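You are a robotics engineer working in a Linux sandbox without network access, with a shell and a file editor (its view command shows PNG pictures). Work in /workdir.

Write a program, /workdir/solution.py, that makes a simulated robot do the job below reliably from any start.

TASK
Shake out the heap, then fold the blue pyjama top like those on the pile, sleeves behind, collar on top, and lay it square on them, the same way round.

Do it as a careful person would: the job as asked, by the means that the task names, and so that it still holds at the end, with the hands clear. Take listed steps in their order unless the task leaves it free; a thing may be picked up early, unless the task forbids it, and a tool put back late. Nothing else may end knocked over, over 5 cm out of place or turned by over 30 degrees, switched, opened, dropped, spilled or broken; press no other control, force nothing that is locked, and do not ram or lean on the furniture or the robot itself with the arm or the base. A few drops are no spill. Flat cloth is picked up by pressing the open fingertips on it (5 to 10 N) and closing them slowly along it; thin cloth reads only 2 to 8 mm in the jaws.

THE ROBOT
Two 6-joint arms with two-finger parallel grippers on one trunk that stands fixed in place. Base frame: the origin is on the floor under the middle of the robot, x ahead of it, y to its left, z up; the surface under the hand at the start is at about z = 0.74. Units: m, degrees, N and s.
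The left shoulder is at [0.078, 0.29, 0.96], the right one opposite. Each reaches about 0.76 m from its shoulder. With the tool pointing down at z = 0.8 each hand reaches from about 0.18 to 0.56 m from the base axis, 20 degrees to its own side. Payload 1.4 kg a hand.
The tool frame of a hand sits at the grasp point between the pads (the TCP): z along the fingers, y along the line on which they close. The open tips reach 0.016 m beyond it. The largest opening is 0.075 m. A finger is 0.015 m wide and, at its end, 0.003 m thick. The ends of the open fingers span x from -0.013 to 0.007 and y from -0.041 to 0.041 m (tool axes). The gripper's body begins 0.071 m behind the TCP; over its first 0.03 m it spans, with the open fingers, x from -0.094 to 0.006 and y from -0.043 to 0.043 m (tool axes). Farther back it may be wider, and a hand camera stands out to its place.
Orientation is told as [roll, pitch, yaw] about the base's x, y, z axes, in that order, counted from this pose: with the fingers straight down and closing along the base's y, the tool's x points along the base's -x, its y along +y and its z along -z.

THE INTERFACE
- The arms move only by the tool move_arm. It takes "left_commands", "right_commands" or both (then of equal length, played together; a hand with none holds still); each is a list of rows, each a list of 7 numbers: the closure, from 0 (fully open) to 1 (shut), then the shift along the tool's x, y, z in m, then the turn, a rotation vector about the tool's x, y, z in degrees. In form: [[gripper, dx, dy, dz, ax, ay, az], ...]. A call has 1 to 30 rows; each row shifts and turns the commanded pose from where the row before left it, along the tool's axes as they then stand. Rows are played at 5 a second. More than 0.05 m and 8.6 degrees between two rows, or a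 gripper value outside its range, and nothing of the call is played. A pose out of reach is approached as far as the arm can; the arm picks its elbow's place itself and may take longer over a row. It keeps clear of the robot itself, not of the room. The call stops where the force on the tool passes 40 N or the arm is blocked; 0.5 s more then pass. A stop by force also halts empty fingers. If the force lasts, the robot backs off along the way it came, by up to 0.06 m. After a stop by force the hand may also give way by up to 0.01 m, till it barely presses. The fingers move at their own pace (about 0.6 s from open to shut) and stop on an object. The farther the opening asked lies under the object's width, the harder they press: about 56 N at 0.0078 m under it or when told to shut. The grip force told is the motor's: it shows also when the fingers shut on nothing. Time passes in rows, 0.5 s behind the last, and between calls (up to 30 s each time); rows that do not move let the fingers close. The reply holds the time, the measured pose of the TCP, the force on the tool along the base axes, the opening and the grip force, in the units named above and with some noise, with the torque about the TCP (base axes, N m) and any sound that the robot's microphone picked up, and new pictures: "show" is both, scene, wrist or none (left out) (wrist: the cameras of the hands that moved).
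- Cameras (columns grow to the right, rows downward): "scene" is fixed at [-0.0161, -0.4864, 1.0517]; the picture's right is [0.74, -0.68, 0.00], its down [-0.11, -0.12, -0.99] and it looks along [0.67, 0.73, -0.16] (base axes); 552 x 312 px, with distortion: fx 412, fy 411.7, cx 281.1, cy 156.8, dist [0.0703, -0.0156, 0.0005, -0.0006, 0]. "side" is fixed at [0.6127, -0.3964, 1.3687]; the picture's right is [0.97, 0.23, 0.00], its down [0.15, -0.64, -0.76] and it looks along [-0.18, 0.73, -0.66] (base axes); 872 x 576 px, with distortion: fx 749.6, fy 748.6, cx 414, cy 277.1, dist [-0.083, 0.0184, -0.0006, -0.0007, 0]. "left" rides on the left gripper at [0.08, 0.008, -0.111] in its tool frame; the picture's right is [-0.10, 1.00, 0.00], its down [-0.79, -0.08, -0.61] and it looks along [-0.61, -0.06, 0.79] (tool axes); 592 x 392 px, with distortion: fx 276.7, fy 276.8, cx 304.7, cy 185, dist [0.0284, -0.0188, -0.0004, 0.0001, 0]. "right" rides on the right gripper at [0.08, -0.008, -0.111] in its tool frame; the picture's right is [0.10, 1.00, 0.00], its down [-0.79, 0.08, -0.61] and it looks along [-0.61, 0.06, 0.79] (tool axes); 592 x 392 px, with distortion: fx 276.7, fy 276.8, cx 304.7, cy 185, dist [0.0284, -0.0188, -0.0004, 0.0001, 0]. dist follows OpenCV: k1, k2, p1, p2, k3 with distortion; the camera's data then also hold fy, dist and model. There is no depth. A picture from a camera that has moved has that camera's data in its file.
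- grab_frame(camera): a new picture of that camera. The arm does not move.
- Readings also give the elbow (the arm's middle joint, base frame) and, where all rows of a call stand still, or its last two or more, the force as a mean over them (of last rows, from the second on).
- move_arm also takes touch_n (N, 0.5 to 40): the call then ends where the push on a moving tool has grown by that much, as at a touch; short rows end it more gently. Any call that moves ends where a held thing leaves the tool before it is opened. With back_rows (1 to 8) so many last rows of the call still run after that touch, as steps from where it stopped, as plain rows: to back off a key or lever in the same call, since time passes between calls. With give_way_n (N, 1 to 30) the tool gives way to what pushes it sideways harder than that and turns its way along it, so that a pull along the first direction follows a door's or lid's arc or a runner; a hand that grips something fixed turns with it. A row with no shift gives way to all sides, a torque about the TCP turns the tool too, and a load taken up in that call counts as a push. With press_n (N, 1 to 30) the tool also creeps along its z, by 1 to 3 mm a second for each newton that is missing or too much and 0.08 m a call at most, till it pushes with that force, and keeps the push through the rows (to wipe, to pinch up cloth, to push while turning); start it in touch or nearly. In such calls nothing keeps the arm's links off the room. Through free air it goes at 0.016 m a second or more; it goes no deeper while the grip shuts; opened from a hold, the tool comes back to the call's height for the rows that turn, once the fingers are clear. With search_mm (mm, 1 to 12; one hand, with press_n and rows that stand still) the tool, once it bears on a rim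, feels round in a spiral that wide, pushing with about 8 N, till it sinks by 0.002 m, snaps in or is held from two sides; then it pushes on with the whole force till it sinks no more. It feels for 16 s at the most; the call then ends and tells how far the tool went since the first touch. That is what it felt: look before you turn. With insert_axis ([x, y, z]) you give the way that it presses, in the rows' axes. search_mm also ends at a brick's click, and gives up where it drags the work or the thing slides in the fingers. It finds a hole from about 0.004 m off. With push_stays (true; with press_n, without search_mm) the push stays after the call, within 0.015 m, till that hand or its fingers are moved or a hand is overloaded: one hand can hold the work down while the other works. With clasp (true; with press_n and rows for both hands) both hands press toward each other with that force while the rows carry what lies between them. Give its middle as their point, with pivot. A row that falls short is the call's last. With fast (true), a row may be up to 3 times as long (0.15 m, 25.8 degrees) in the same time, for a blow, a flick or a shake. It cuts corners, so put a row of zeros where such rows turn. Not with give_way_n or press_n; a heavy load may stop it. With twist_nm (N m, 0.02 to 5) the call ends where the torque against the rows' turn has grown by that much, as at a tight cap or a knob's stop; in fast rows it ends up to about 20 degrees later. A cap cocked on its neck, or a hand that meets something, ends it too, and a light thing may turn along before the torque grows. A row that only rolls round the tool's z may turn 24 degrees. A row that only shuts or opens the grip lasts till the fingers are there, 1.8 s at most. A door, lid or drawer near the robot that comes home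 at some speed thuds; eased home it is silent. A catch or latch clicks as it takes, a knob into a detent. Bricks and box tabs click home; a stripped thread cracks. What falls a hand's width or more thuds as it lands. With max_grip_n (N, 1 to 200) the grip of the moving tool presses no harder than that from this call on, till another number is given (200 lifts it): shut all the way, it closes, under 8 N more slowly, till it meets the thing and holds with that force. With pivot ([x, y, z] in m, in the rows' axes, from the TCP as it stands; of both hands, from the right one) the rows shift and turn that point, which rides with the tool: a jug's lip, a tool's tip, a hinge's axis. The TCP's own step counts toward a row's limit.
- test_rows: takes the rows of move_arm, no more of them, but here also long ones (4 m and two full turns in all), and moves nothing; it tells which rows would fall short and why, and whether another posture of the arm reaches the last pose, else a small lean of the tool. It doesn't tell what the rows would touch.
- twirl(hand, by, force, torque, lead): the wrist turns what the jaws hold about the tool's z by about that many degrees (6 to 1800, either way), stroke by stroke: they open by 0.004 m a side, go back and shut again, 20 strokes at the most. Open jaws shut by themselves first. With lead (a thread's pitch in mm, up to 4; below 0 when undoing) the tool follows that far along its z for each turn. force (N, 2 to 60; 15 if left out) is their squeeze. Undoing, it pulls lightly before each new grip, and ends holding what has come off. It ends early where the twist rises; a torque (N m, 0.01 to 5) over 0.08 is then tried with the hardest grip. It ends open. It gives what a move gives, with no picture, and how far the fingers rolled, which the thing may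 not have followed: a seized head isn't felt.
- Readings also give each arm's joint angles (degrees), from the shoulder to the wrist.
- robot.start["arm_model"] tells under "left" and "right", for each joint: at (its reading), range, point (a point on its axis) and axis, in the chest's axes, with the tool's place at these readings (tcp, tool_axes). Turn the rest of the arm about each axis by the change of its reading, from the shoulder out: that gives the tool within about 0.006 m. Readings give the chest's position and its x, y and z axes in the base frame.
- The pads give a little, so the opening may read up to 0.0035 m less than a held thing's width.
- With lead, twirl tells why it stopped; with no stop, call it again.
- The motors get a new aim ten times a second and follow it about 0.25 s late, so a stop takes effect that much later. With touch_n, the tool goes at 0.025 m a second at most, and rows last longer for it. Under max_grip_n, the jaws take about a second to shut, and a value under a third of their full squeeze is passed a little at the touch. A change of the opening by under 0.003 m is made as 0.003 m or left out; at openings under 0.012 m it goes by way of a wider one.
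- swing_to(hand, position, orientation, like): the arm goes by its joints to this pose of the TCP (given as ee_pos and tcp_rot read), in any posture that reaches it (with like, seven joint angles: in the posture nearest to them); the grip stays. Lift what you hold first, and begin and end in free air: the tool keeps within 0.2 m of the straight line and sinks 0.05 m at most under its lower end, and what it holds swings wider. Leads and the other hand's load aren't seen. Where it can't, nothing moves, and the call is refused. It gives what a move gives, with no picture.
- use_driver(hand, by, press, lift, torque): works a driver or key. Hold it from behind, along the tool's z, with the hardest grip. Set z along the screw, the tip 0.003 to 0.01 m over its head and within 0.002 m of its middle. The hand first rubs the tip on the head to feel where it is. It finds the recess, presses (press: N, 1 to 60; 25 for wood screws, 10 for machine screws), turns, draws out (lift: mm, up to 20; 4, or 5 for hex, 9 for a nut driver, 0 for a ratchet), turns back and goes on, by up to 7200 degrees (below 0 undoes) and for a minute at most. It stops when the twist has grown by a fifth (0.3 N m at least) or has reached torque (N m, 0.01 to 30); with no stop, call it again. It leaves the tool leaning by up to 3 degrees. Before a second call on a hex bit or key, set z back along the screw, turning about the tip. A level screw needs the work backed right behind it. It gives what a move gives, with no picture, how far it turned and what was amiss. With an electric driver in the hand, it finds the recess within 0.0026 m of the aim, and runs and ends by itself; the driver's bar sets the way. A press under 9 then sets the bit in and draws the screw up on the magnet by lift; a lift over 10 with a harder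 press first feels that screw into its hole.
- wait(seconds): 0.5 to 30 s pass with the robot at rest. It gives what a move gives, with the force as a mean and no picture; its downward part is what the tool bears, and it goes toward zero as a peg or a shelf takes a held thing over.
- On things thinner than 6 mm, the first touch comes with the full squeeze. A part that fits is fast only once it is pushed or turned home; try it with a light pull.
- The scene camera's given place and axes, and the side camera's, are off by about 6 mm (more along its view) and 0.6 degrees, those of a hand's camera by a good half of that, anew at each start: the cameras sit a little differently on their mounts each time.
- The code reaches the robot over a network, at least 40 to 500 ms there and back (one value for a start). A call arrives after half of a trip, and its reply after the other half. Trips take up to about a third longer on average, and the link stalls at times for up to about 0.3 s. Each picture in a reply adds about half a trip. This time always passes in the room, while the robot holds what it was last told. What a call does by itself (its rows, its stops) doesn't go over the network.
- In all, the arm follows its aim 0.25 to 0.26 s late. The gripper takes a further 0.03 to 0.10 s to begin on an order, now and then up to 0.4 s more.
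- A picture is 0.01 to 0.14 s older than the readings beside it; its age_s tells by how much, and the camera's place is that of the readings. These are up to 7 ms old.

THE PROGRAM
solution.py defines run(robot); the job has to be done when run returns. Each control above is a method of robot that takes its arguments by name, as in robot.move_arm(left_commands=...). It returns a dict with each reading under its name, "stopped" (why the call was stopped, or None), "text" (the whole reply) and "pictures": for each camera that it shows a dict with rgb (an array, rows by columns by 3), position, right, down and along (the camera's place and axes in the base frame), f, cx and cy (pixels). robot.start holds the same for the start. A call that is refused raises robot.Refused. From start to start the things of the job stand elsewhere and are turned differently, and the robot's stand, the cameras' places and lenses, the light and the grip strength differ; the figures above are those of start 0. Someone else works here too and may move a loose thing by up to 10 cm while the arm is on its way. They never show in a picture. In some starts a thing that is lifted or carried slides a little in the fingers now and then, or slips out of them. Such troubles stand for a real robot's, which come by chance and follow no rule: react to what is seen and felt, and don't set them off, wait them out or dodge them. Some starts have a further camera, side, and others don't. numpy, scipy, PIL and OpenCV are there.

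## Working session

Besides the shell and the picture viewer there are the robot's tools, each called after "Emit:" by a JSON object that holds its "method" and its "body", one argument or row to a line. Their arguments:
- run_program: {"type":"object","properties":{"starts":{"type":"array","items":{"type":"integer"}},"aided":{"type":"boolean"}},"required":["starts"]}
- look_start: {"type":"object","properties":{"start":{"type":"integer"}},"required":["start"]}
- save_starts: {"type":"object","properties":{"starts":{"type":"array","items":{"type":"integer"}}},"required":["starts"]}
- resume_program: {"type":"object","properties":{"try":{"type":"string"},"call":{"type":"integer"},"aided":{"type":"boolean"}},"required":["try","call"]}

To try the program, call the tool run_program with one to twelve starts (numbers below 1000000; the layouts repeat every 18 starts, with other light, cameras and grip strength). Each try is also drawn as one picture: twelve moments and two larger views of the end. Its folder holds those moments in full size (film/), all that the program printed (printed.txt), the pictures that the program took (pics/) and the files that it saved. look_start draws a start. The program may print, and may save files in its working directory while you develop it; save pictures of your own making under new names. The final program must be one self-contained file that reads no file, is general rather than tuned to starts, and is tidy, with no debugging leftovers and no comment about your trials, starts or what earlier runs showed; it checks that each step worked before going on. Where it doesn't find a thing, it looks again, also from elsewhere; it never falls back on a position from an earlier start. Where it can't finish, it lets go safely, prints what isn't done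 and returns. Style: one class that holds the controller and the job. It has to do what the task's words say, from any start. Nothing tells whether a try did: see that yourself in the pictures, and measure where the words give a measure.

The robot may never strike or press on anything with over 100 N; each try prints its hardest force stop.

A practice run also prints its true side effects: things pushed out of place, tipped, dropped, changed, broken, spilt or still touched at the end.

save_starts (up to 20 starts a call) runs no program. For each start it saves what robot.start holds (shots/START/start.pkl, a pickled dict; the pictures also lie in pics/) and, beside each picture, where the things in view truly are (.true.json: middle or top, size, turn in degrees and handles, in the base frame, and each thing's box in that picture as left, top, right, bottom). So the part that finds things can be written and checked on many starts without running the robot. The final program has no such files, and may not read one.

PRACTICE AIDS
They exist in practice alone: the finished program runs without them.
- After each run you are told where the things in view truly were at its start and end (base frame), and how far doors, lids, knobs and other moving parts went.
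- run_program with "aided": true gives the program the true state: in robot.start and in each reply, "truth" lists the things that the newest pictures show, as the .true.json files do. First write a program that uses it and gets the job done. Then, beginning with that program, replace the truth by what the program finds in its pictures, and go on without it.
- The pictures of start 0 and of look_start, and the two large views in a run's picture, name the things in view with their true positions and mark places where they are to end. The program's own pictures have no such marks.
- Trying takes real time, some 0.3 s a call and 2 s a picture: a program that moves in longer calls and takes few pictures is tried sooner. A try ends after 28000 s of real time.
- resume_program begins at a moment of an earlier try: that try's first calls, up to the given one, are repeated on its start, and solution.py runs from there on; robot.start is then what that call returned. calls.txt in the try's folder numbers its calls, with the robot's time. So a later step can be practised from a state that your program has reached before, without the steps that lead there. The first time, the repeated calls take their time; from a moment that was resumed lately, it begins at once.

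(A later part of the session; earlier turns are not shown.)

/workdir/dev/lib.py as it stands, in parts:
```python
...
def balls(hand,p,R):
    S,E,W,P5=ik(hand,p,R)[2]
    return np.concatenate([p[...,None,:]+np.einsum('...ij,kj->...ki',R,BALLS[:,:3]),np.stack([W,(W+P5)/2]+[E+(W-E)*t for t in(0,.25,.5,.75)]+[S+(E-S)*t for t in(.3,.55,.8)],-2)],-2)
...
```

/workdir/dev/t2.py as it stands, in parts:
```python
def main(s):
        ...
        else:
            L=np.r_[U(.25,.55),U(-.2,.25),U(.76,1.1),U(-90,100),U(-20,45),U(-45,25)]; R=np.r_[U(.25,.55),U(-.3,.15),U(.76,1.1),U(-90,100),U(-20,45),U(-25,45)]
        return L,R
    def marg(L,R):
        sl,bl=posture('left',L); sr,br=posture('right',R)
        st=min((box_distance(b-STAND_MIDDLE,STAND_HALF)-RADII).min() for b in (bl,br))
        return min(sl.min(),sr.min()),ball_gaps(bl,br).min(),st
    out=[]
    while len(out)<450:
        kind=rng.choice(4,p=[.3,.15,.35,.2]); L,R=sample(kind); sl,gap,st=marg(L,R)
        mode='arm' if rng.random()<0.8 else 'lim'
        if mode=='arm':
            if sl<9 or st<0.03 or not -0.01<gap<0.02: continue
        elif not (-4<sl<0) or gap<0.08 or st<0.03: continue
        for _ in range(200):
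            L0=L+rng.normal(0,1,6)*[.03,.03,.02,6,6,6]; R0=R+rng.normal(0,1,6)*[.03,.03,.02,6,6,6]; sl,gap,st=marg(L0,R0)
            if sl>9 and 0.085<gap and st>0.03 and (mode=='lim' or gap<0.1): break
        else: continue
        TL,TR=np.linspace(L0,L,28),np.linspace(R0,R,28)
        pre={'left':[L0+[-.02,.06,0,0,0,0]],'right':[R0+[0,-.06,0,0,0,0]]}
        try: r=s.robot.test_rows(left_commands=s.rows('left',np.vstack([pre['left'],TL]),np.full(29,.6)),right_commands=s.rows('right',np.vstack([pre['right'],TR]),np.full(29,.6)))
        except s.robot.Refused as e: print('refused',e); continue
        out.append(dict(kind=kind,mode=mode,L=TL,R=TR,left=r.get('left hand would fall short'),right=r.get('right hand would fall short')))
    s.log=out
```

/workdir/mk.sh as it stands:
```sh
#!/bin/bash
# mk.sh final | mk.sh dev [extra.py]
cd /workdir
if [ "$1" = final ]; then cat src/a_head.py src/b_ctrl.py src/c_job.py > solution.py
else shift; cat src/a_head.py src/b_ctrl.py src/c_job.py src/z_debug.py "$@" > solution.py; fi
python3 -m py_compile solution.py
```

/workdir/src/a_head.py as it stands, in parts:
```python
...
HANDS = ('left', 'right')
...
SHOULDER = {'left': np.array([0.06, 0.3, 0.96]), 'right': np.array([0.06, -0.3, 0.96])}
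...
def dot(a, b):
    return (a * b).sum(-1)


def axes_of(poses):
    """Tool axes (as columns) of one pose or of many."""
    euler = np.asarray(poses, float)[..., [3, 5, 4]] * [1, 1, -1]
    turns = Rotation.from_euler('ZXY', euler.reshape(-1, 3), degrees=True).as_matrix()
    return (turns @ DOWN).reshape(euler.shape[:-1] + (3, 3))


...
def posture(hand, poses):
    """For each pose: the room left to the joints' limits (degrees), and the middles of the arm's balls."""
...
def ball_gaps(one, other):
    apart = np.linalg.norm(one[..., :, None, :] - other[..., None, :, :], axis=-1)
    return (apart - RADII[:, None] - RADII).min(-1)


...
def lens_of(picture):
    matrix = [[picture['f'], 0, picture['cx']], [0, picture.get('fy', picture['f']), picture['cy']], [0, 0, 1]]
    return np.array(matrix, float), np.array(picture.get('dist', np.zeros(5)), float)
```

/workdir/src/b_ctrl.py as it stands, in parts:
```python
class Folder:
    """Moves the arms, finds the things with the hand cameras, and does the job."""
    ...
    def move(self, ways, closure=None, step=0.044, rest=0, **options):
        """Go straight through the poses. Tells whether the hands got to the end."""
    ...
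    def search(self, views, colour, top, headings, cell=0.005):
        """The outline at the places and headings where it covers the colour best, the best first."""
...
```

Emit:
{"method": "run_program", "body": {
  "starts": [0,9,14,10],
  "aided": true
}}

```text
start 0: the program ran to its end; ended at 97 s after 453 calls; force stops 0; side effects: none; picture: runs/015_start0/film.png
truly, at the start (base frame, m): blue pyjama top middle [0.513, 0.102, 0.742], its own corners (two of the hem, then the upper outer ends) [[0.283, 0.27, 0.742], [0.28, -0.063, 0.742], [0.626, -0.151, 0.743], [0.63, 0.353, 0.743]], the middle of its top edge [0.716, 0.1, 0.742], 100% lying open
truly, at the end (base frame, m): blue pyjama top middle [0.513, 0.102, 0.742], its own corners (two of the hem, then the upper outer ends) [[0.283, 0.27, 0.742], [0.28, -0.063, 0.742], [0.626, -0.151, 0.743], [0.63, 0.353, 0.743]], the middle of its top edge [0.716, 0.1, 0.742], 100% lying open; folded green pyjama top middle [0.441, -0.406, 0.771], turned -83.0 degrees; folded red pyjama top middle [0.441, -0.399, 0.75], turned -86.0 degrees
real 214

start 9: the program ran to its end; ended at 100 s after 453 calls; force stops 0; side effects: none; picture: runs/015_start9/film.png
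truly, at the start (base frame, m): blue pyjama top middle [0.499, 0.022, 0.742], its own corners (two of the hem, then the upper outer ends) [[0.268, 0.19, 0.742], [0.267, -0.143, 0.742], [0.612, -0.231, 0.743], [0.615, 0.274, 0.743]], the middle of its top edge [0.702, 0.021, 0.742], 100% lying open; folded green pyjama top middle [0.49, -0.398, 0.771], turned -87.0 degrees; folded red pyjama top middle [0.489, -0.394, 0.75], turned -90.0 degrees
truly, at the end (base frame, m): blue pyjama top middle [0.499, 0.022, 0.742], its own corners (two of the hem, then the upper outer ends) [[0.268, 0.19, 0.742], [0.267, -0.143, 0.742], [0.612, -0.231, 0.743], [0.615, 0.274, 0.743]], the middle of its top edge [0.702, 0.021, 0.742], 100% lying open; folded green pyjama top middle [0.49, -0.398, 0.771], turned -87.0 degrees; folded red pyjama top middle [0.489, -0.394, 0.75], turned -90.0 degrees
real 215

start 14: the program ran to its end; ended at 74 s after 453 calls; force stops 0; side effects: none; picture: runs/015_start14/film.png
truly, at the start (base frame, m): blue pyjama top middle [0.469, -0.07, 0.742], its own corners (two of the hem, then the upper outer ends) [[0.241, 0.101, 0.742], [0.234, -0.232, 0.742], [0.578, -0.325, 0.743], [0.589, 0.179, 0.743]], the middle of its top edge [0.672, -0.075, 0.742], 100% lying open; folded green pyjama top middle [0.458, -0.477, 0.771], turned -110.0 degrees; folded red pyjama top middle [0.457, -0.47, 0.75], turned -113.0 degrees
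truly, at the end (base frame, m): blue pyjama top middle [0.469, -0.07, 0.742], its own corners (two of the hem, then the upper outer ends) [[0.241, 0.101, 0.742], [0.234, -0.232, 0.742], [0.578, -0.325, 0.743], [0.589, 0.179, 0.743]], the middle of its top edge [0.672, -0.075, 0.742], 100% lying open; folded green pyjama top middle [0.458, -0.477, 0.771], turned -110.0 degrees; folded red pyjama top middle [0.457, -0.47, 0.75], turned -113.0 degrees
real 200

start 10: the program ran to its end; ended at 77 s after 453 calls; force stops 0; side effects: none; picture: runs/015_start10/film.png
truly, at the start (base frame, m): blue pyjama top middle [0.446, 0.027, 0.742], its own corners (two of the hem, then the upper outer ends) [[0.208, 0.184, 0.742], [0.222, -0.149, 0.742], [0.571, -0.22, 0.743], [0.55, 0.284, 0.743]], the middle of its top edge [0.649, 0.035, 0.742], 100% lying open; folded green pyjama top middle [0.413, -0.403, 0.771], turned -92.0 degrees; folded red pyjama top middle [0.411, -0.402, 0.75], turned -94.0 degrees
truly, at the end (base frame, m): blue pyjama top middle [0.446, 0.027, 0.742], its own corners (two of the hem, then the upper outer ends) [[0.208, 0.184, 0.742], [0.222, -0.149, 0.742], [0.571, -0.22, 0.743], [0.55, 0.284, 0.743]], the middle of its top edge [0.649, 0.035, 0.742], 100% lying open; folded green pyjama top middle [0.413, -0.403, 0.771], turned -92.0 degrees; folded red pyjama top middle [0.411, -0.402, 0.75], turned -94.0 degrees
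real 203
```

```bash
cd /workdir && cat > tmp/bd.py <<'P'
import pickle,glob,re,sys,numpy as np,collections
sys.path.insert(0,'/workdir'); import solution as S
D=[d for f in sorted(glob.glob('/workdir/runs/015_*/log.pkl')) for d in pickle.load(open(f,'rb'))]
def first(d):
    best=None
    for h in S.HANDS:
        if d[h]:
            rows=[int(x) for x in re.findall(r'\d+',d[h].split('(')[0])]; why=re.search(r'\(row \d+: ([^;]*);',d[h]).group(1); sh=re.search(r'short by ([\d.]+) m and ([\d.]+)',d[h])
            if best is None or rows[0]<best[0]: best=(rows[0],h,why,rows,float(sh.group(1)),float(sh.group(2)))
    return best
for d in D: d['f']=first(d)
if __name__=='__main__':
    print(collections.Counter((d['mode'],d['f'] and d['f'][2][:40],d['f'] and d['f'][0]<=2) for d in D))
    G=collections.defaultdict(list)
    for d in D:
        f=d['f']
        if f and f[0]>2:
            i=f[0]-2; sl={h:S.posture(h,d[h[0].upper()][i]) for h in S.HANDS}
            G[f[2][:30]].append((sl[f[1]][0].min(),S.ball_gaps(sl['left'][1],sl['right'][1]).min()*1000,sl[f[1]][0].argmin()))
    for k,v in G.items():
        v=np.array(v); print(k,len(v),'slack',np.percentile(v[:,0],[0,10,50,90,100]).round(1),'gap',np.percentile(v[:,1],[0,10,50,90,100]).round(),np.bincount(v[:,2].astype(int)))
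P
python3 tmp/bd.py
```

```text
Counter({('arm', None, None): 1636, ('lim', None, None): 62, ('arm', 'the arm would meet the other arm', False): 46, ('lim', 'joint 4 at its end (1 is at the shoulder', False): 25, ('lim', 'joint 6 at its end (1 is at the shoulder', False): 16, ('arm', "the arm would meet the robot's body", True): 6, ('lim', "the arm can't take that pose from this p", False): 5, ('lim', 'joint 4 at its end (1 is at the shoulder', True): 2, ('lim', 'the arm is stretched', False): 1, ('arm', 'joint 4 at its end (1 is at the shoulder', True): 1})
the arm would meet the other a 46 slack [12.1 16.  31.7 47.2 57.5] gap [-7. -1. 19. 38. 62.] [ 5  0  2 31  0  8]
joint 6 at its end (1 is at th 16 slack [-2.2 -1.8 -1.5 -1.  -0.9] gap [ 86.  90. 101. 195. 280.] [ 0  0  0  0  0 16]
joint 4 at its end (1 is at th 25 slack [-3.7 -3.1 -1.9 -0.9 -0.6] gap [ 82.  90. 170. 315. 407.] [ 2  0  0 23]
the arm is stretched 1 slack [-3.5 -3.5 -3.5 -3.5 -3.5] gap [163. 163. 163. 163. 163.] [1]
the arm can't take that pose f 5 slack [-2.8 -2.7 -2.4 -2.2 -2.1] gap [ 83.  84.  87. 117. 118.] [5]
```

```bash
cd /workdir && python3 - <<'P'
import re
t=open('dev/t2.py').read()
t=t.replace("if sl<9 or st<0.03 or not -0.01<gap<0.02: continue","if sl<9 or st<0.04 or not -0.065<gap<-0.025: continue").replace("rng.random()<0.8","rng.random()<1.8").replace("p=[.3,.15,.35,.2]","p=[.45,.05,.4,.1]").replace("len(out)<450","len(out)<600")
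t=t.replace("L0=L+rng.normal(0,1,6)*[.03,.03,.02,6,6,6]; R0=R+rng.normal(0,1,6)*[.03,.03,.02,6,6,6]","L0=L+rng.normal(0,1,6)*[.04,.04,.02,6,6,6]+[0,.04,0,0,0,0]; R0=R+rng.normal(0,1,6)*[.04,.04,.02,6,6,6]-[0,.04,0,0,0,0]").replace("0.085<gap","0.05<gap").replace("gap<0.1)","gap<0.08)")
open('dev/t3.py','w').write(t)
P
./mk.sh dev dev/t3.py
```

```text
(no output)
```

Emit:
{"method": "run_program", "body": {
  "starts": [0,9,14,10],
  "aided": true
}}

```text
start 0: the program ran to its end; ended at 174 s after 603 calls; force stops 0; side effects: none; picture: runs/016_start0/film.png
truly, at the start (base frame, m): blue pyjama top middle [0.513, 0.102, 0.742], its own corners (two of the hem, then the upper outer ends) [[0.283, 0.27, 0.742], [0.28, -0.063, 0.742], [0.626, -0.151, 0.743], [0.63, 0.353, 0.743]], the middle of its top edge [0.716, 0.1, 0.742], 100% lying open
truly, at the end (base frame, m): blue pyjama top middle [0.513, 0.102, 0.742], its own corners (two of the hem, then the upper outer ends) [[0.283, 0.27, 0.742], [0.28, -0.063, 0.742], [0.626, -0.151, 0.743], [0.63, 0.353, 0.743]], the middle of its top edge [0.716, 0.1, 0.742], 100% lying open; folded green pyjama top middle [0.441, -0.406, 0.771], turned -83.0 degrees; folded red pyjama top middle [0.441, -0.399, 0.75], turned -86.0 degrees
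real 399

start 9: the program ran to its end; ended at 180 s after 603 calls; force stops 0; side effects: none; picture: runs/016_start9/film.png
truly, at the start (base frame, m): blue pyjama top middle [0.499, 0.022, 0.742], its own corners (two of the hem, then the upper outer ends) [[0.268, 0.19, 0.742], [0.267, -0.143, 0.742], [0.612, -0.231, 0.743], [0.615, 0.274, 0.743]], the middle of its top edge [0.702, 0.021, 0.742], 100% lying open; folded green pyjama top middle [0.49, -0.398, 0.771], turned -87.0 degrees; folded red pyjama top middle [0.489, -0.394, 0.75], turned -90.0 degrees
truly, at the end (base frame, m): blue pyjama top middle [0.499, 0.022, 0.742], its own corners (two of the hem, then the upper outer ends) [[0.268, 0.19, 0.742], [0.267, -0.143, 0.742], [0.612, -0.231, 0.743], [0.615, 0.274, 0.743]], the middle of its top edge [0.702, 0.021, 0.742], 100% lying open; folded green pyjama top middle [0.49, -0.398, 0.771], turned -87.0 degrees; folded red pyjama top middle [0.489, -0.394, 0.75], turned -90.0 degrees
real 401

start 14: the program ran to its end; ended at 145 s after 603 calls; force stops 0; side effects: none; picture: runs/016_start14/film.png
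truly, at the start (base frame, m): blue pyjama top middle [0.469, -0.07, 0.742], its own corners (two of the hem, then the upper outer ends) [[0.241, 0.101, 0.742], [0.234, -0.232, 0.742], [0.578, -0.325, 0.743], [0.589, 0.179, 0.743]], the middle of its top edge [0.672, -0.075, 0.742], 100% lying open; folded green pyjama top middle [0.458, -0.477, 0.771], turned -110.0 degrees; folded red pyjama top middle [0.457, -0.47, 0.75], turned -113.0 degrees
truly, at the end (base frame, m): blue pyjama top middle [0.469, -0.07, 0.742], its own corners (two of the hem, then the upper outer ends) [[0.241, 0.101, 0.742], [0.234, -0.232, 0.742], [0.578, -0.325, 0.743], [0.589, 0.179, 0.743]], the middle of its top edge [0.672, -0.075, 0.742], 100% lying open; folded green pyjama top middle [0.458, -0.477, 0.771], turned -110.0 degrees; folded red pyjama top middle [0.457, -0.47, 0.75], turned -113.0 degrees
real 386

start 10: the program ran to its end; ended at 147 s after 603 calls; force stops 0; side effects: none; picture: runs/016_start10/film.png
truly, at the start (base frame, m): blue pyjama top middle [0.446, 0.027, 0.742], its own corners (two of the hem, then the upper outer ends) [[0.208, 0.184, 0.742], [0.222, -0.149, 0.742], [0.571, -0.22, 0.743], [0.55, 0.284, 0.743]], the middle of its top edge [0.649, 0.035, 0.742], 100% lying open; folded green pyjama top middle [0.413, -0.403, 0.771], turned -92.0 degrees; folded red pyjama top middle [0.411, -0.402, 0.75], turned -94.0 degrees
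truly, at the end (base frame, m): blue pyjama top middle [0.446, 0.027, 0.742], its own corners (two of the hem, then the upper outer ends) [[0.208, 0.184, 0.742], [0.222, -0.149, 0.742], [0.571, -0.22, 0.743], [0.55, 0.284, 0.743]], the middle of its top edge [0.649, 0.035, 0.742], 100% lying open; folded green pyjama top middle [0.413, -0.403, 0.771], turned -92.0 degrees; folded red pyjama top middle [0.411, -0.402, 0.75], turned -94.0 degrees
real 381
```

```bash
cd /workdir && sed -i "s#runs/015_\*#runs/01[56]_*#" tmp/bd.py && python3 tmp/bd.py && cat > tmp/fitb.py <<'P'
import sys; sys.path.insert(0,'/workdir/tmp')
from bd import *
from scipy.spatial.transform import Rotation
def frames(hand,poses):
    tip,axes=poses[...,:3],S.axes_of(poses); x,z,base=axes[...,0],axes[...,2],S.SHOULDER[hand]; dot=S.dot
    kn=tip-(0.1663+S.TIP)*z-0.044*x
    az=np.arctan2(kn[...,1]-base[1],kn[...,0]-base[0]); out=np.stack([np.cos(az),np.sin(az),0*az],-1); side=np.cross([0,0,1.],out)
    link=z-dot(z,side)[...,None]*side; link/=np.linalg.norm(link,axis=-1,keepdims=True)
    wr,sh=kn-S.WRIST*link,base+0.02*out; ah,ab=dot(wr-sh,out),(wr-sh)[...,2]; sp=np.hypot(ah,ab)
    bend=np.arccos(np.clip((sp**2-S.UPPER_ARM**2-S.FOREARM**2)/(2*S.UPPER_ARM*S.FOREARM),-1,1))
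    rise=np.arctan2(ah,ab)-np.arctan2(S.FOREARM*np.sin(bend),S.UPPER_ARM+S.FOREARM*np.cos(bend))
    el=sh+S.UPPER_ARM*(out*np.sin(rise)[...,None]+np.cos(rise)[...,None]*[0,0,1])
    def fr(d): d=d/np.linalg.norm(d,axis=-1,keepdims=True); return np.stack([np.cross(d,side),side,d],-1)
    return np.stack([sh,el,kn,tip],-2),np.stack([fr(el-sh),fr(wr-el),fr(link),axes],-3)
A=[];B=[]
for d in D:
    f=d['f']
    if d['mode']!='arm': continue
    if f is None: A.append((d['L'][-1],d['R'][-1])); A.append((d['L'][20],d['R'][20]))
    elif 'other arm' in f[2] and f[0]>2:
        i=f[0]-2; B.append((d['L'][i],d['R'][i]))
        if i>=3: A.append((d['L'][i-3],d['R'][i-3]))
A,B=np.array(A),np.array(B); print(len(A),len(B))
pickle.dump([[frames(h,X[:,k]) for k,h in enumerate(S.HANDS)] for X in (A,B)],open('/workdir/tmp/fr.pkl','wb'))
P
python3 tmp/fitb.py; python3 -c "import torch" ; python3 -c "import jax"
```

```text
Counter({('arm', None, None): 3447, ('arm', 'the arm would meet the other arm', False): 615, ('lim', None, None): 62, ('lim', 'joint 4 at its end (1 is at the shoulder', False): 25, ('lim', 'joint 6 at its end (1 is at the shoulder', False): 16, ('arm', "the arm would meet the robot's body", True): 16, ('arm', 'the arm would meet the other arm', True): 10, ('lim', "the arm can't take that pose from this p", False): 5, ('lim', 'joint 4 at its end (1 is at the shoulder', True): 2, ('lim', 'the arm is stretched', False): 1, ('arm', 'joint 4 at its end (1 is at the shoulder', True): 1})
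the arm would meet the other a 615 slack [ 9.6 16.7 34.2 59.7 76.3] gap [-37. -21.   4.  34.  62.] [ 99   5  45 351  19  96]
joint 6 at its end (1 is at th 16 slack [-2.2 -1.8 -1.5 -1.  -0.9] gap [ 86.  90. 101. 195. 280.] [ 0  0  0  0  0 16]
joint 4 at its end (1 is at th 25 slack [-3.7 -3.1 -1.9 -0.9 -0.6] gap [ 82.  90. 170. 315. 407.] [ 2  0  0 23]
the arm is stretched 1 slack [-3.5 -3.5 -3.5 -3.5 -3.5] gap [163. 163. 163. 163. 163.] [1]
the arm can't take that pose f 5 slack [-2.8 -2.7 -2.4 -2.2 -2.1] gap [ 83.  84.  87. 117. 118.] [5]
7503 615Traceback (most recent call last):
  File "<string>", line 1, in <module>
    import torch
ModuleNotFoundError: No module named 'torch'
Traceback (most recent call last):
  File "<string>", line 1, in <module>
    import jax
ModuleNotFoundError: No module named 'jax'
```

```bash
cd /workdir && cat > tmp/fitc.py <<'P'
import pickle,numpy as np,sys
from scipy.optimize import minimize
(A,B)=pickle.load(open('/workdir/tmp/fr.pkl','rb'))
M=[(0,0,0,z,.04) for z in (.09,.15,.21)]+[(1,0,0,0,.05)]+[(1,-.03,0,.06,.04),(1,-.02,0,.12,.035),(1,-.01,0,.18,.035),(1,0,0,.2522,.045)]
M+=[(2,.06,0,0,.035),(2,.03,0,-.04,.035),(3,-.044,0,-.18,.04),(3,-.044,0,-.135,.035),(3,.08,0,-.126,.02),(3,.04,0,-.135,.015),(3,-.005,0,-.045,.02)]
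M+=[(3,x,y,-.1,.02) for x in (-.078,-.01) for y in (-.028,.028)]
M=np.array(M,float); F=M[:,0].astype(int); P0=M[:,1:]
# check direction of frame x for link 4
O,R=A[0]; k=np.argmin(R[:,2,2,2]); print('link4 x',R[k,2,:,0],'fore x',R[k,1,:,0],R[k,1,:,2], 'kn',O[k,2])
if R[k,2,0,0]<0: P0[F==2,0]*=-1; P0[F==1,0]*=-1
def gaps(P,X,grad=None):
    W=[O[:,F]+np.einsum('nkij,kj->nki',R[:,F],P[:,:3]) for O,R in X]
    d=W[0][:,:,None]-W[1][:,None]; n=np.linalg.norm(d,axis=-1); g=(n-P[:,3,None]-P[:,3]).reshape(len(n),-1)
    a=g.argmin(1); i,j=np.divmod(a,len(P)); r=np.arange(len(n)); u=d[r,i,j]/n[r,i,j][:,None]
    return g[r,a],i,j,np.einsum('nij,ni->nj',X[0][1][r,F[i]],u),-np.einsum('nij,ni->nj',X[1][1][r,F[j]],u)
def loss(p):
    P=p.reshape(-1,4)/1000; G=np.zeros_like(P); L=0
    for X,kind in ((A,0),(B,1)):
        g,i,j,gi,gj=gaps(P,X); e=np.minimum(g,0)*1000 if kind==0 else (g+0.003)*1000; w=0.3 if kind==0 else np.where(e>0,4,1)
        L+=(w*e**2).sum(); de=2*w*e
        np.add.at(G,i,de[:,None]*np.c_[gi,-np.ones(len(g))]); np.add.at(G,j,de[:,None]*np.c_[gj,-np.ones(len(g))])
    lam=np.array([1,8,.5,2.]); dv=(P-P0)*1000; return L+(lam*dv**2).sum(),(G+2*lam*dv).ravel()
def rep(P):
    print('free',np.percentile(gaps(P,A)[0]*1000,[0,.1,1,5]).round(1),'bound',np.percentile(gaps(P,B)[0]*1000,[0,1,10,50,90,99,100]).round(1))
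rep(P0); r=minimize(loss,P0.ravel()*1000,jac=True,method='L-BFGS-B',options=dict(maxiter=200)); P=r.x.reshape(-1,4)/1000; rep(P)
g,i,j,_,_=gaps(P,B); np.set_printoptions(precision=3,suppress=True)
print(np.c_[F,P,np.bincount(i,minlength=len(P)),np.bincount(j,minlength=len(P))])
P
python3 tmp/fitc.py
```

```text
link4 x [ 7.11061038e-01 -7.03130287e-01  5.19719343e-06] fore x [ 0.16970599 -0.16781319  0.97110175] [ 0.69051262 -0.68281105 -0.23866586] kn [ 0.3998237 -0.0360335  0.9817817]
free [-76.5 -66.4 -58.5 -48. ] bound [-36.6 -30.7 -17.7   0.8  16.2  39.8  60. ]
free [-49.4 -37.  -26.9 -18. ] bound [-40.4 -28.4 -16.3  -1.1   8.4  19.4  24.6]
[[  0.      0.004   0.      0.07    0.041   0.      1.   ]
 [  0.     -0.006   0.      0.145   0.035   1.      0.   ]
 [  0.     -0.002   0.      0.208   0.033   0.      0.   ]
 [  1.      0.045   0.      0.043   0.046   5.      5.   ]
 [  1.     -0.042  -0.005   0.045   0.026   3.      2.   ]
 [  1.      0.013  -0.017   0.119   0.028  15.      3.   ]
 [  1.     -0.048   0.006   0.191   0.01   11.      4.   ]
 [  1.      0.011  -0.      0.249   0.024  29.     22.   ]
 [  2.      0.113   0.002  -0.001   0.025  81.    281.   ]
 [  2.      0.018   0.001  -0.046   0.003   1.      3.   ]
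 [  3.     -0.043  -0.012  -0.178   0.014  89.     15.   ]
 [  3.     -0.07    0.004  -0.108   0.      2.     16.   ]
 [  3.      0.092  -0.005  -0.151   0.019 143.     25.   ]
 [  3.      0.04    0.031  -0.151   0.017  87.     20.   ]
 [  3.     -0.037  -0.003   0.022   0.027  41.     45.   ]
 [  3.     -0.106  -0.044  -0.11    0.01   17.     45.   ]
 [  3.     -0.116   0.028  -0.081   0.011   8.     83.   ]
 [  3.     -0.003  -0.046  -0.108   0.016  76.      7.   ]
 [  3.     -0.008   0.049  -0.081   0.016   6.     38.   ]]
```

```bash
cd /workdir && cat > tmp/bd2.py <<'P'
import sys; sys.path.insert(0,'/workdir/tmp')
from bd import *
park={'left':np.array([0.36,0.2,0.9,0,5,0.]),'right':np.array([0.36,-0.25,0.9,0,5,0.])}
G=[]
for d in D:
    for h,o in (S.HANDS,S.HANDS[::-1]):
        if d[h] and 'other arm' in d[h].split(';')[0]:
            i=int(re.findall(r'\d+',d[h])[0])-2
            if i<1: continue
            b=S.posture(h,d[h[0].upper()][i])[1]; T=d[o[0].upper()]
            G.append([h=='left']+[S.ball_gaps(b,S.posture(o,p)[1]).min()*1000 for p in (T[i],park[o],T[-1],T[0])])
G=np.array(G); print(G[:,0].mean())
for m in (G[:,0]==1,G[:,0]==0): print(m.sum(),np.percentile(G[m,1:],[0,10,50,90,100],axis=0).round().T)
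P
python3 tmp/bd2.py
```

```text
0.4967845659163987
309 [[-32. -21.   3.  35.  62.]
 [-16. 107. 193. 274. 343.]
 [-62. -32. -12.  18.  78.]
 [-34.  -9.  22.  46.  72.]]
313 [[-41. -21.   5.  34.  50.]
 [  8.  66. 148. 225. 290.]
 [-54. -29.  -6.  22.  61.]
 [-44. -10.  19.  45.  71.]]
```

```bash
cd /workdir && cat > tmp/fitd.py <<'P'
exec(open('/workdir/tmp/fitc.py').read().split('rep(P0)')[0])
np.set_printoptions(linewidth=200,precision=3,suppress=True)
def allg(P,X):
    W=[O[:,F]+np.einsum('nkij,kj->nki',R[:,F],P[:,:3]) for O,R in X]
    return np.linalg.norm(W[0][:,:,None]-W[1][:,None],axis=-1)
d=allg(P0,A); print(np.c_[F,P0]); print((d.min(0)*1000).round().astype(int))
db=allg(P0,B); e=db-np.minimum(d.min(0),0.13); print(np.percentile(e.reshape(len(e),-1).min(1)*1000,[0,10,50,90,100]))
P
python3 tmp/fitd.py
```

```text
link4 x [ 7.11061038e-01 -7.03130287e-01  5.19719343e-06] fore x [ 0.16970599 -0.16781319  0.97110175] [ 0.69051262 -0.68281105 -0.23866586] kn [ 0.3998237 -0.0360335  0.9817817]
[[ 0.     0.     0.     0.09   0.04 ]
 [ 0.     0.     0.     0.15   0.04 ]
 [ 0.     0.     0.     0.21   0.04 ]
 [ 1.     0.     0.     0.     0.05 ]
 [ 1.    -0.03   0.     0.06   0.04 ]
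 [ 1.    -0.02   0.     0.12   0.035]
 [ 1.    -0.01   0.     0.18   0.035]
 [ 1.     0.     0.     0.252  0.045]
 [ 2.     0.06   0.     0.     0.035]
 [ 2.     0.03   0.    -0.04   0.035]
 [ 3.    -0.044  0.    -0.18   0.04 ]
 [ 3.    -0.044  0.    -0.135  0.035]
 [ 3.     0.08   0.    -0.126  0.02 ]
 [ 3.     0.04   0.    -0.135  0.015]
 [ 3.    -0.005  0.    -0.045  0.02 ]
 [ 3.    -0.078 -0.028 -0.1    0.02 ]
 [ 3.    -0.078  0.028 -0.1    0.02 ]
 [ 3.    -0.01  -0.028 -0.1    0.02 ]
 [ 3.    -0.01   0.028 -0.1    0.02 ]]
[[463 420 376 340 299 258 212 163 114 141 162 149  91 114 175 126 111 180 158]
 [426 393 349 307 267 220 165 107  88  90 114 104  83  83 141 109  69 147 118]
 [383 357 322 283 244 188 129  60  32  60  63  61 102  89 119  78  58 115  75]
 [349 319 292 259 222 166 115  51  27  33  45  59  61  92  89  74  29 103  64]
 [301 267 244 222 197 145  88  17  34  31  45  31  33  52  41  47  26  61  30]
 [264 222 191 174 157 107  68  25  17  25  30  32  33  21  14   7  27  18  18]
 [232 186 145 120 111  81  35  21  19  11  24  17  23  20  38  23   3  20  25]
 [183 139  90  64  43  25  33  31  14  16  23  21  12  13  17  10  19  12  18]
 [117  64  16  52  16  21   6   7   8  10  14  12  33  16  15   7  13  15  10]
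 [147 100  47  36   5  15  17  19  14   9   8  19   4   2   6  11  10   9   3]
 [143  88  46  57  30  39  29  26   7   7  25  17  12  24  12  11  22  15   8]
 [134  86  63  65  14  27  27   3  12  22  19  18   4  10   6  18  15  17  10]
 [ 31  68  48  40  32  27  19  13   6  22   9  12  11  18   4   2   6  14   4]
 [ 63  70  65  48  21  22  24  15   7  16  12   6  15  10   8   6   1  10  12]
 [130 125  75  27  27  19   9  21   7  16  15  13  15  18  12  21  17   7   6]
 [ 95  69  79  36  32  14  22  15   5  11  16   5   7  17   7   7  10  14  10]
 [134  93  82  84  61  36  18  24  18  13   6  13   9   9  15   8   8   8   7]
 [108  88  74  47  25  10   6   9  14   9  13  10  13   4  14  16  13   7  16]
 [124 124 113  83  45  13  16  19  17  11  18  11   2  15  11  13  14  13  18]]
[-12.947  19.04   46.937  69.213  92.94 ]
```

```bash
cd /workdir && cat > dev/t4.py <<'P'
def main(s):
    Folder.move(s,{'left':[0.36,0.2,0.9,0,5,0],'right':[0.36,-0.25,0.9,0,5,0]},closure=0.6,rest=3)
    def T(L0,L1,R0,R1):
        L,R=np.linspace(L0,L1,30),np.linspace(R0,R1,30)
        r=s.robot.test_rows(left_commands=s.rows('left',L,np.full(30,.6)),right_commands=s.rows('right',R,np.full(30,.6))); print(L0,L1,R0,R1,'\n  ',r['text'][:900],'\n  ',(ball_gaps(posture('left',L)[1],posture('right',R)[1]).min(-1)*1000).round())
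    T([.36,.15,.85,0,5,0],[.36,-.15,.85,0,5,0],[.36,-.15,.85,0,5,0],[.36,-.15,.85,0,5,0])
    T([.36,.15,.85,0,5,0],[.36,.15,.85,0,5,0],[.36,-.15,.85,0,5,0],[.36,.15,.85,0,5,0])
    T([.36,.15,.85,0,5,0],[.36,-.1,.85,0,5,0],[.36,-.15,.85,0,5,0],[.36,.1,.85,0,5,0])
    T([.36,.15,.85,0,5,0],[.36,-.15,.85,0,5,0],[.36,-.1,.85,0,5,0],[.36,-.4,.85,0,5,0])
    T([.55,0,.85,5,5,-40],[.55,.15,.77,5,5,-40],[.29,-.1,.85,5,5,-20],[.29,.15,.77,5,5,-20])
    T([.3,.2,.85,0,5,0],[.3,.0,.85,0,5,0],[.4,-.15,.85,0,5,0],[.4,.0,.85,0,5,0])
P
./mk.sh dev dev/t4.py; python3 - <<'P'
import sys; sys.path.insert(0,'/workdir/tmp')
from bd import *
np.set_printoptions(precision=3,suppress=True,linewidth=200)
n=0
for d in D[1800:]:
    if d['f'] is None:
        g=S.ball_gaps(S.posture('left',d['L'])[1],S.posture('right',d['R'])[1]).min(-1)
        if g.min()<-0.06: print(d['L'][0],d['L'][-1],d['R'][0],d['R'][-1],(g[::3]*1000).round()); n+=1
        if n>6: break
P
```

```text
[  0.569   0.11    0.757  46.118  28.469 -14.426] [  0.541   0.022   0.764  47.332  37.17  -15.291] [ 0.365 -0.129  0.778 32.009 -6.255  6.565] [  0.334  -0.064   0.764  38.058 -12.675   7.44 ] [ 63.  46.  32.  21.  17.  21.   2. -20. -43. -65.]
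[  0.481   0.034   0.823 -35.538  28.855  11.646] [  0.413  -0.022   0.816 -28.712  34.099  13.393] [ 0.358 -0.117  0.942 -7.815 31.446 -7.763] [ 0.333  0.022  0.955  1.255 34.814 -7.072] [ 53.  32.  13.  -3. -19. -36. -40. -37. -54. -64.]
[  0.332  -0.099   0.96  -77.284  47.728   3.303] [  0.326  -0.196   0.984 -74.264  41.531  10.773] [  0.572  -0.143   0.937  70.154  23.83  -25.364] [  0.531  -0.037   0.902  68.313  15.6   -24.234] [ 73.  54.  34.  16.   1.  -6. -18. -25. -40. -63.]
[ 0.592  0.106  0.773 36.939 36.083 -5.84 ] [ 0.541  0.052  0.802 40.232 38.991 -8.714] [  0.342  -0.138   0.791  28.424 -10.755 -16.275] [  0.368  -0.083   0.802  27.435 -12.796 -11.773] [ 69.  54.  40.  24.   9.  -6. -21. -36. -50. -63.]
[  0.523   0.027   0.826 -54.091  33.74   14.404] [  0.518  -0.101   0.846 -66.663  33.659  13.425] [ 0.348 -0.042  0.939 -1.402 -2.207 28.643] [ 0.401  0.039  0.947  0.799 -1.957 23.222] [ 56.  34.  13.  -7. -29. -47. -44. -53. -63. -56.]
[  0.489  -0.026   0.908  26.396  26.107 -18.991] [  0.425  -0.102   0.92   34.808  36.165 -18.915] [  0.25   -0.074   1.006  68.761   8.166 -13.891] [ 0.297 -0.025  1.016 63.4   16.015 -8.847] [ 50.  32.  14.  -4. -21. -35. -35. -47. -62. -64.]
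[  0.552  -0.009   0.757  -9.656  42.892 -11.842] [  0.524  -0.076   0.776 -15.293  32.317  -6.037] [  0.286  -0.17    0.741   9.701 -14.104 -15.509] [  0.308  -0.087   0.776   9.865 -15.997 -19.109] [ 66.  47.  28.  10.  -8. -26. -43. -58. -66. -62.]
```

Emit:
{"method": "run_program", "body": {
  "starts": [0],
  "aided": true
}}

```text
start 0: the program ran to its end; ended at 4 s after 9 calls; force stops 0; side effects: none; picture: runs/017_start0/film.png
truly, at the start (base frame, m): blue pyjama top middle [0.513, 0.102, 0.742], its own corners (two of the hem, then the upper outer ends) [[0.283, 0.27, 0.742], [0.28, -0.063, 0.742], [0.626, -0.151, 0.743], [0.63, 0.353, 0.743]], the middle of its top edge [0.716, 0.1, 0.742], 100% lying open
truly, at the end (base frame, m): blue pyjama top middle [0.513, 0.102, 0.742], its own corners (two of the hem, then the upper outer ends) [[0.283, 0.27, 0.742], [0.28, -0.063, 0.742], [0.626, -0.151, 0.743], [0.63, 0.353, 0.743]], the middle of its top edge [0.716, 0.1, 0.742], 100% lying open; folded green pyjama top middle [0.441, -0.406, 0.771], turned -83.0 degrees; folded red pyjama top middle [0.441, -0.399, 0.75], turned -86.0 degrees
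real 8
```

```bash
cd /workdir && cat runs/017_start0/log.txt
```

```text
[0.36, 0.15, 0.85, 0, 5, 0] [0.36, -0.15, 0.85, 0, 5, 0] [0.36, -0.15, 0.85, 0, 5, 0] [0.36, -0.15, 0.85, 0, 5, 0] 
   left hand would fall short: row 17, 18, 19, 20, 21, 22, 23, 24, 25, 26, 27, 28, 29, 30 (row 17: the arm would meet the other arm; short by 0.006 m and 0.0 degrees; no clear posture reaches the last pose from here; it does with the tool turned by [-15.0, 0.0, -1.0] degrees about the base axes) 
   [200. 190. 179. 169. 159. 148. 138. 128. 117. 107.  97.  86.  76.  66.  55.  45.  34.  24.  14.   3.  -7. -15. -25. -35. -45. -56. -66. -76. -87. -97.]
[0.36, 0.15, 0.85, 0, 5, 0] [0.36, 0.15, 0.85, 0, 5, 0] [0.36, -0.15, 0.85, 0, 5, 0] [0.36, 0.15, 0.85, 0, 5, 0] 
   right hand would fall short: row 17, 18, 19, 20, 21, 22, 23, 24, 25, 26, 27, 28, 29, 30 (row 17: the arm would meet the other arm; short by 0.005 m and 0.0 degrees; no clear posture reaches the last pose from here; it does with the tool turned by [30.0, 0.0, 3.0] degrees about the base axes) 
   [200. 190. 179. 169. 159. 148. 138. 128. 117. 107.  97.  86.  76.  66.  55.  45.  34.  24.  14.   3.  -7. -15. -25. -35. -45. -56. -66. -76. -87. -97.]
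[0.36, 0.15, 0.85, 0, 5, 0] [0.36, -0.1, 0.85, 0, 5, 0] [0.36, -0.15, 0.85, 0, 5, 0] [0.36, 0.1, 0.85, 0, 5, 0] 
   left hand would fall short: row 10, 11, 12 (row 10: the arm would meet the other arm; short by 0.009 m and 0.0 degrees; another posture of the arm reaches the last pose)
right hand would fall short: row 11, 12 (row 11: the arm would meet the other arm; short by 0.009 m and 0.0 degrees; no clear posture reaches the last pose from here; it does with the tool turned by [11.0, 11.0, 1.0] degrees about the base axes) 
   [200. 183. 166. 148. 131. 114.  97.  79.  62.  45.  28.  10.  -7. -21. -38. -55. -73. -90. -96. -79. -62. -57. -73. -89. -75. -59. -48. -58. -75. -87.]
[0.36, 0.15, 0.85, 0, 5, 0] [0.36, -0.15, 0.85, 0, 5, 0] [0.36, -0.1, 0.85, 0, 5, 0] [0.36, -0.4, 0.85, 0, 5, 0] 
   left hand would fall short: row 26, 27, 28, 29, 30 (row 26: joint 4 at its end (1 is at the shoulder); short by 0.005 m and 0.0 degrees; no clear posture reaches the last pose from here; it does with the tool turned by [-15.0, 0.0, -1.0] degrees about the base axes) 
   [150. 150. 150. 150. 150. 150. 150. 150. 150. 150. 150. 150. 150. 150. 150. 150. 150. 150. 150. 150. 150. 150. 150. 150. 150. 150. 150. 150. 150. 148.]
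[0.55, 0, 0.85, 5, 5, -40] [0.55, 0.15, 0.77, 5, 5, -40] [0.29, -0.1, 0.85, 5, 5, -20] [0.29, 0.15, 0.77, 5, 5, -20] 
   right hand would fall short: row 22, 23, 24, 25, 26, 27, 28, 29, 30 (row 22: joint 4 at its end (1 is at the shoulder); short by 0.01 m and 0.0 degrees; no clear posture reaches the last pose from here) 
   [ 93.  91.  89.  87.  85.  83.  81.  79.  77.  76.  70.  65.  59.  54.  48.  43.  38.  33.  29.  24.  19.  15.  11.   7.   3.  -0.  -4.  -7. -11. -14.]
[0.3, 0.2, 0.85, 0, 5, 0] [0.3, 0.0, 0.85, 0, 5, 0] [0.4, -0.15, 0.85, 0, 5, 0] [0.4, 0.0, 0.85, 0, 5, 0] 
   every row is in reach 
   [250. 238. 226. 214. 202. 190. 178. 166. 154. 142. 130. 118. 106.  94.  82.  70.  58.  46.  34.  22.  11.   1.  -4.   0.   0.  -5.  -9. -19. -27. -31.]
```

```bash
cd /workdir && cat > tmp/ov.py <<'P'
import sys,re,glob,json,cv2,numpy as np,pickle
sys.path.insert(0,'/workdir'); import solution as S
src=open('/workdir/tmp/fitb.py').read(); exec('def frames'+src.split('def frames')[1].split('A=[]')[0])
M=np.array(eval(open('/workdir/tmp/balls.txt').read()),float); F=M[:,0].astype(int)
def draw(run,n,cam,sc=1.0):
    poses={}
    for line in open(f'/workdir/runs/{run}/log.txt'):
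        m=re.match(r'#(\d+) ',line)
        if m and int(m.group(1))<=n:
            for h,p,a in re.findall(r'\|([lr]) \[([^\]]*)\] \[([^\]]*)\]',line): poses['left' if h=='l' else 'right']=np.array((p+' '+a).split(),float)
    im=cv2.imread(glob.glob(f'/workdir/runs/{run}/v_{n:03d}_*_{cam}.jpg')[0]); im=cv2.resize(im,None,fx=sc,fy=sc); c=json.load(open(sorted(glob.glob(f'/workdir/runs/{run}/pics/*_{cam}.json'))[0]))
    K,dist=S.lens_of(c); K[:2]*=sc; Rm=np.array([c['right'],c['down'],c['along']])
    for h,p in poses.items():
        O,R=frames(h,p); W=O[F]+np.einsum('kij,kj->ki',R[F],M[:,1:4]); L=(W-c['position'])@Rm.T
        for l,r,f in zip(L,M[:,4],F):
            if l[2]>0.15 and np.hypot(*l[:2])<l[2]:
                u=cv2.projectPoints(l[None],np.zeros(3),np.zeros(3),K,dist)[0][0,0]; cv2.circle(im,tuple(u.astype(int)),int(K[0,0]*r/l[2]),[(0,0,255),(0,255,0),(255,0,255),(0,255,255)][f],1)
    return cv2.resize(im,(960,600))
ims=[draw('013_start9',21,'scene',2),draw('013_start9',15,'scene',2),draw('013_start14',55,'side'),draw('013_start10',13,'side')]
cv2.imwrite('/workdir/tmp/a.png',np.vstack([np.hstack(ims[:2]),np.hstack(ims[2:])]))
P
cat > tmp/balls.txt <<'P'
[(0,0,0,z,.04) for z in (.09,.15,.21)]+[(1,0,0,0,.05)]+[(1,.05,0,.06,.04),(1,.04,0,.12,.032),(1,.02,0,.18,.032),(1,0,0,.2522,.04)]+[(2,.07,0,0,.038),(2,.03,0,-.04,.03),(3,-.044,0,-.18,.035),(3,-.044,0,-.135,.035),(3,.08,0,-.126,.018),(3,.04,0,-.135,.012),(3,-.005,0,-.045,.02)]+[(3,x,y,-.1,.018) for x in (-.08,-.008) for y in (-.03,.03)]
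P
python3 tmp/ov.py
```

```text
(no output)
```

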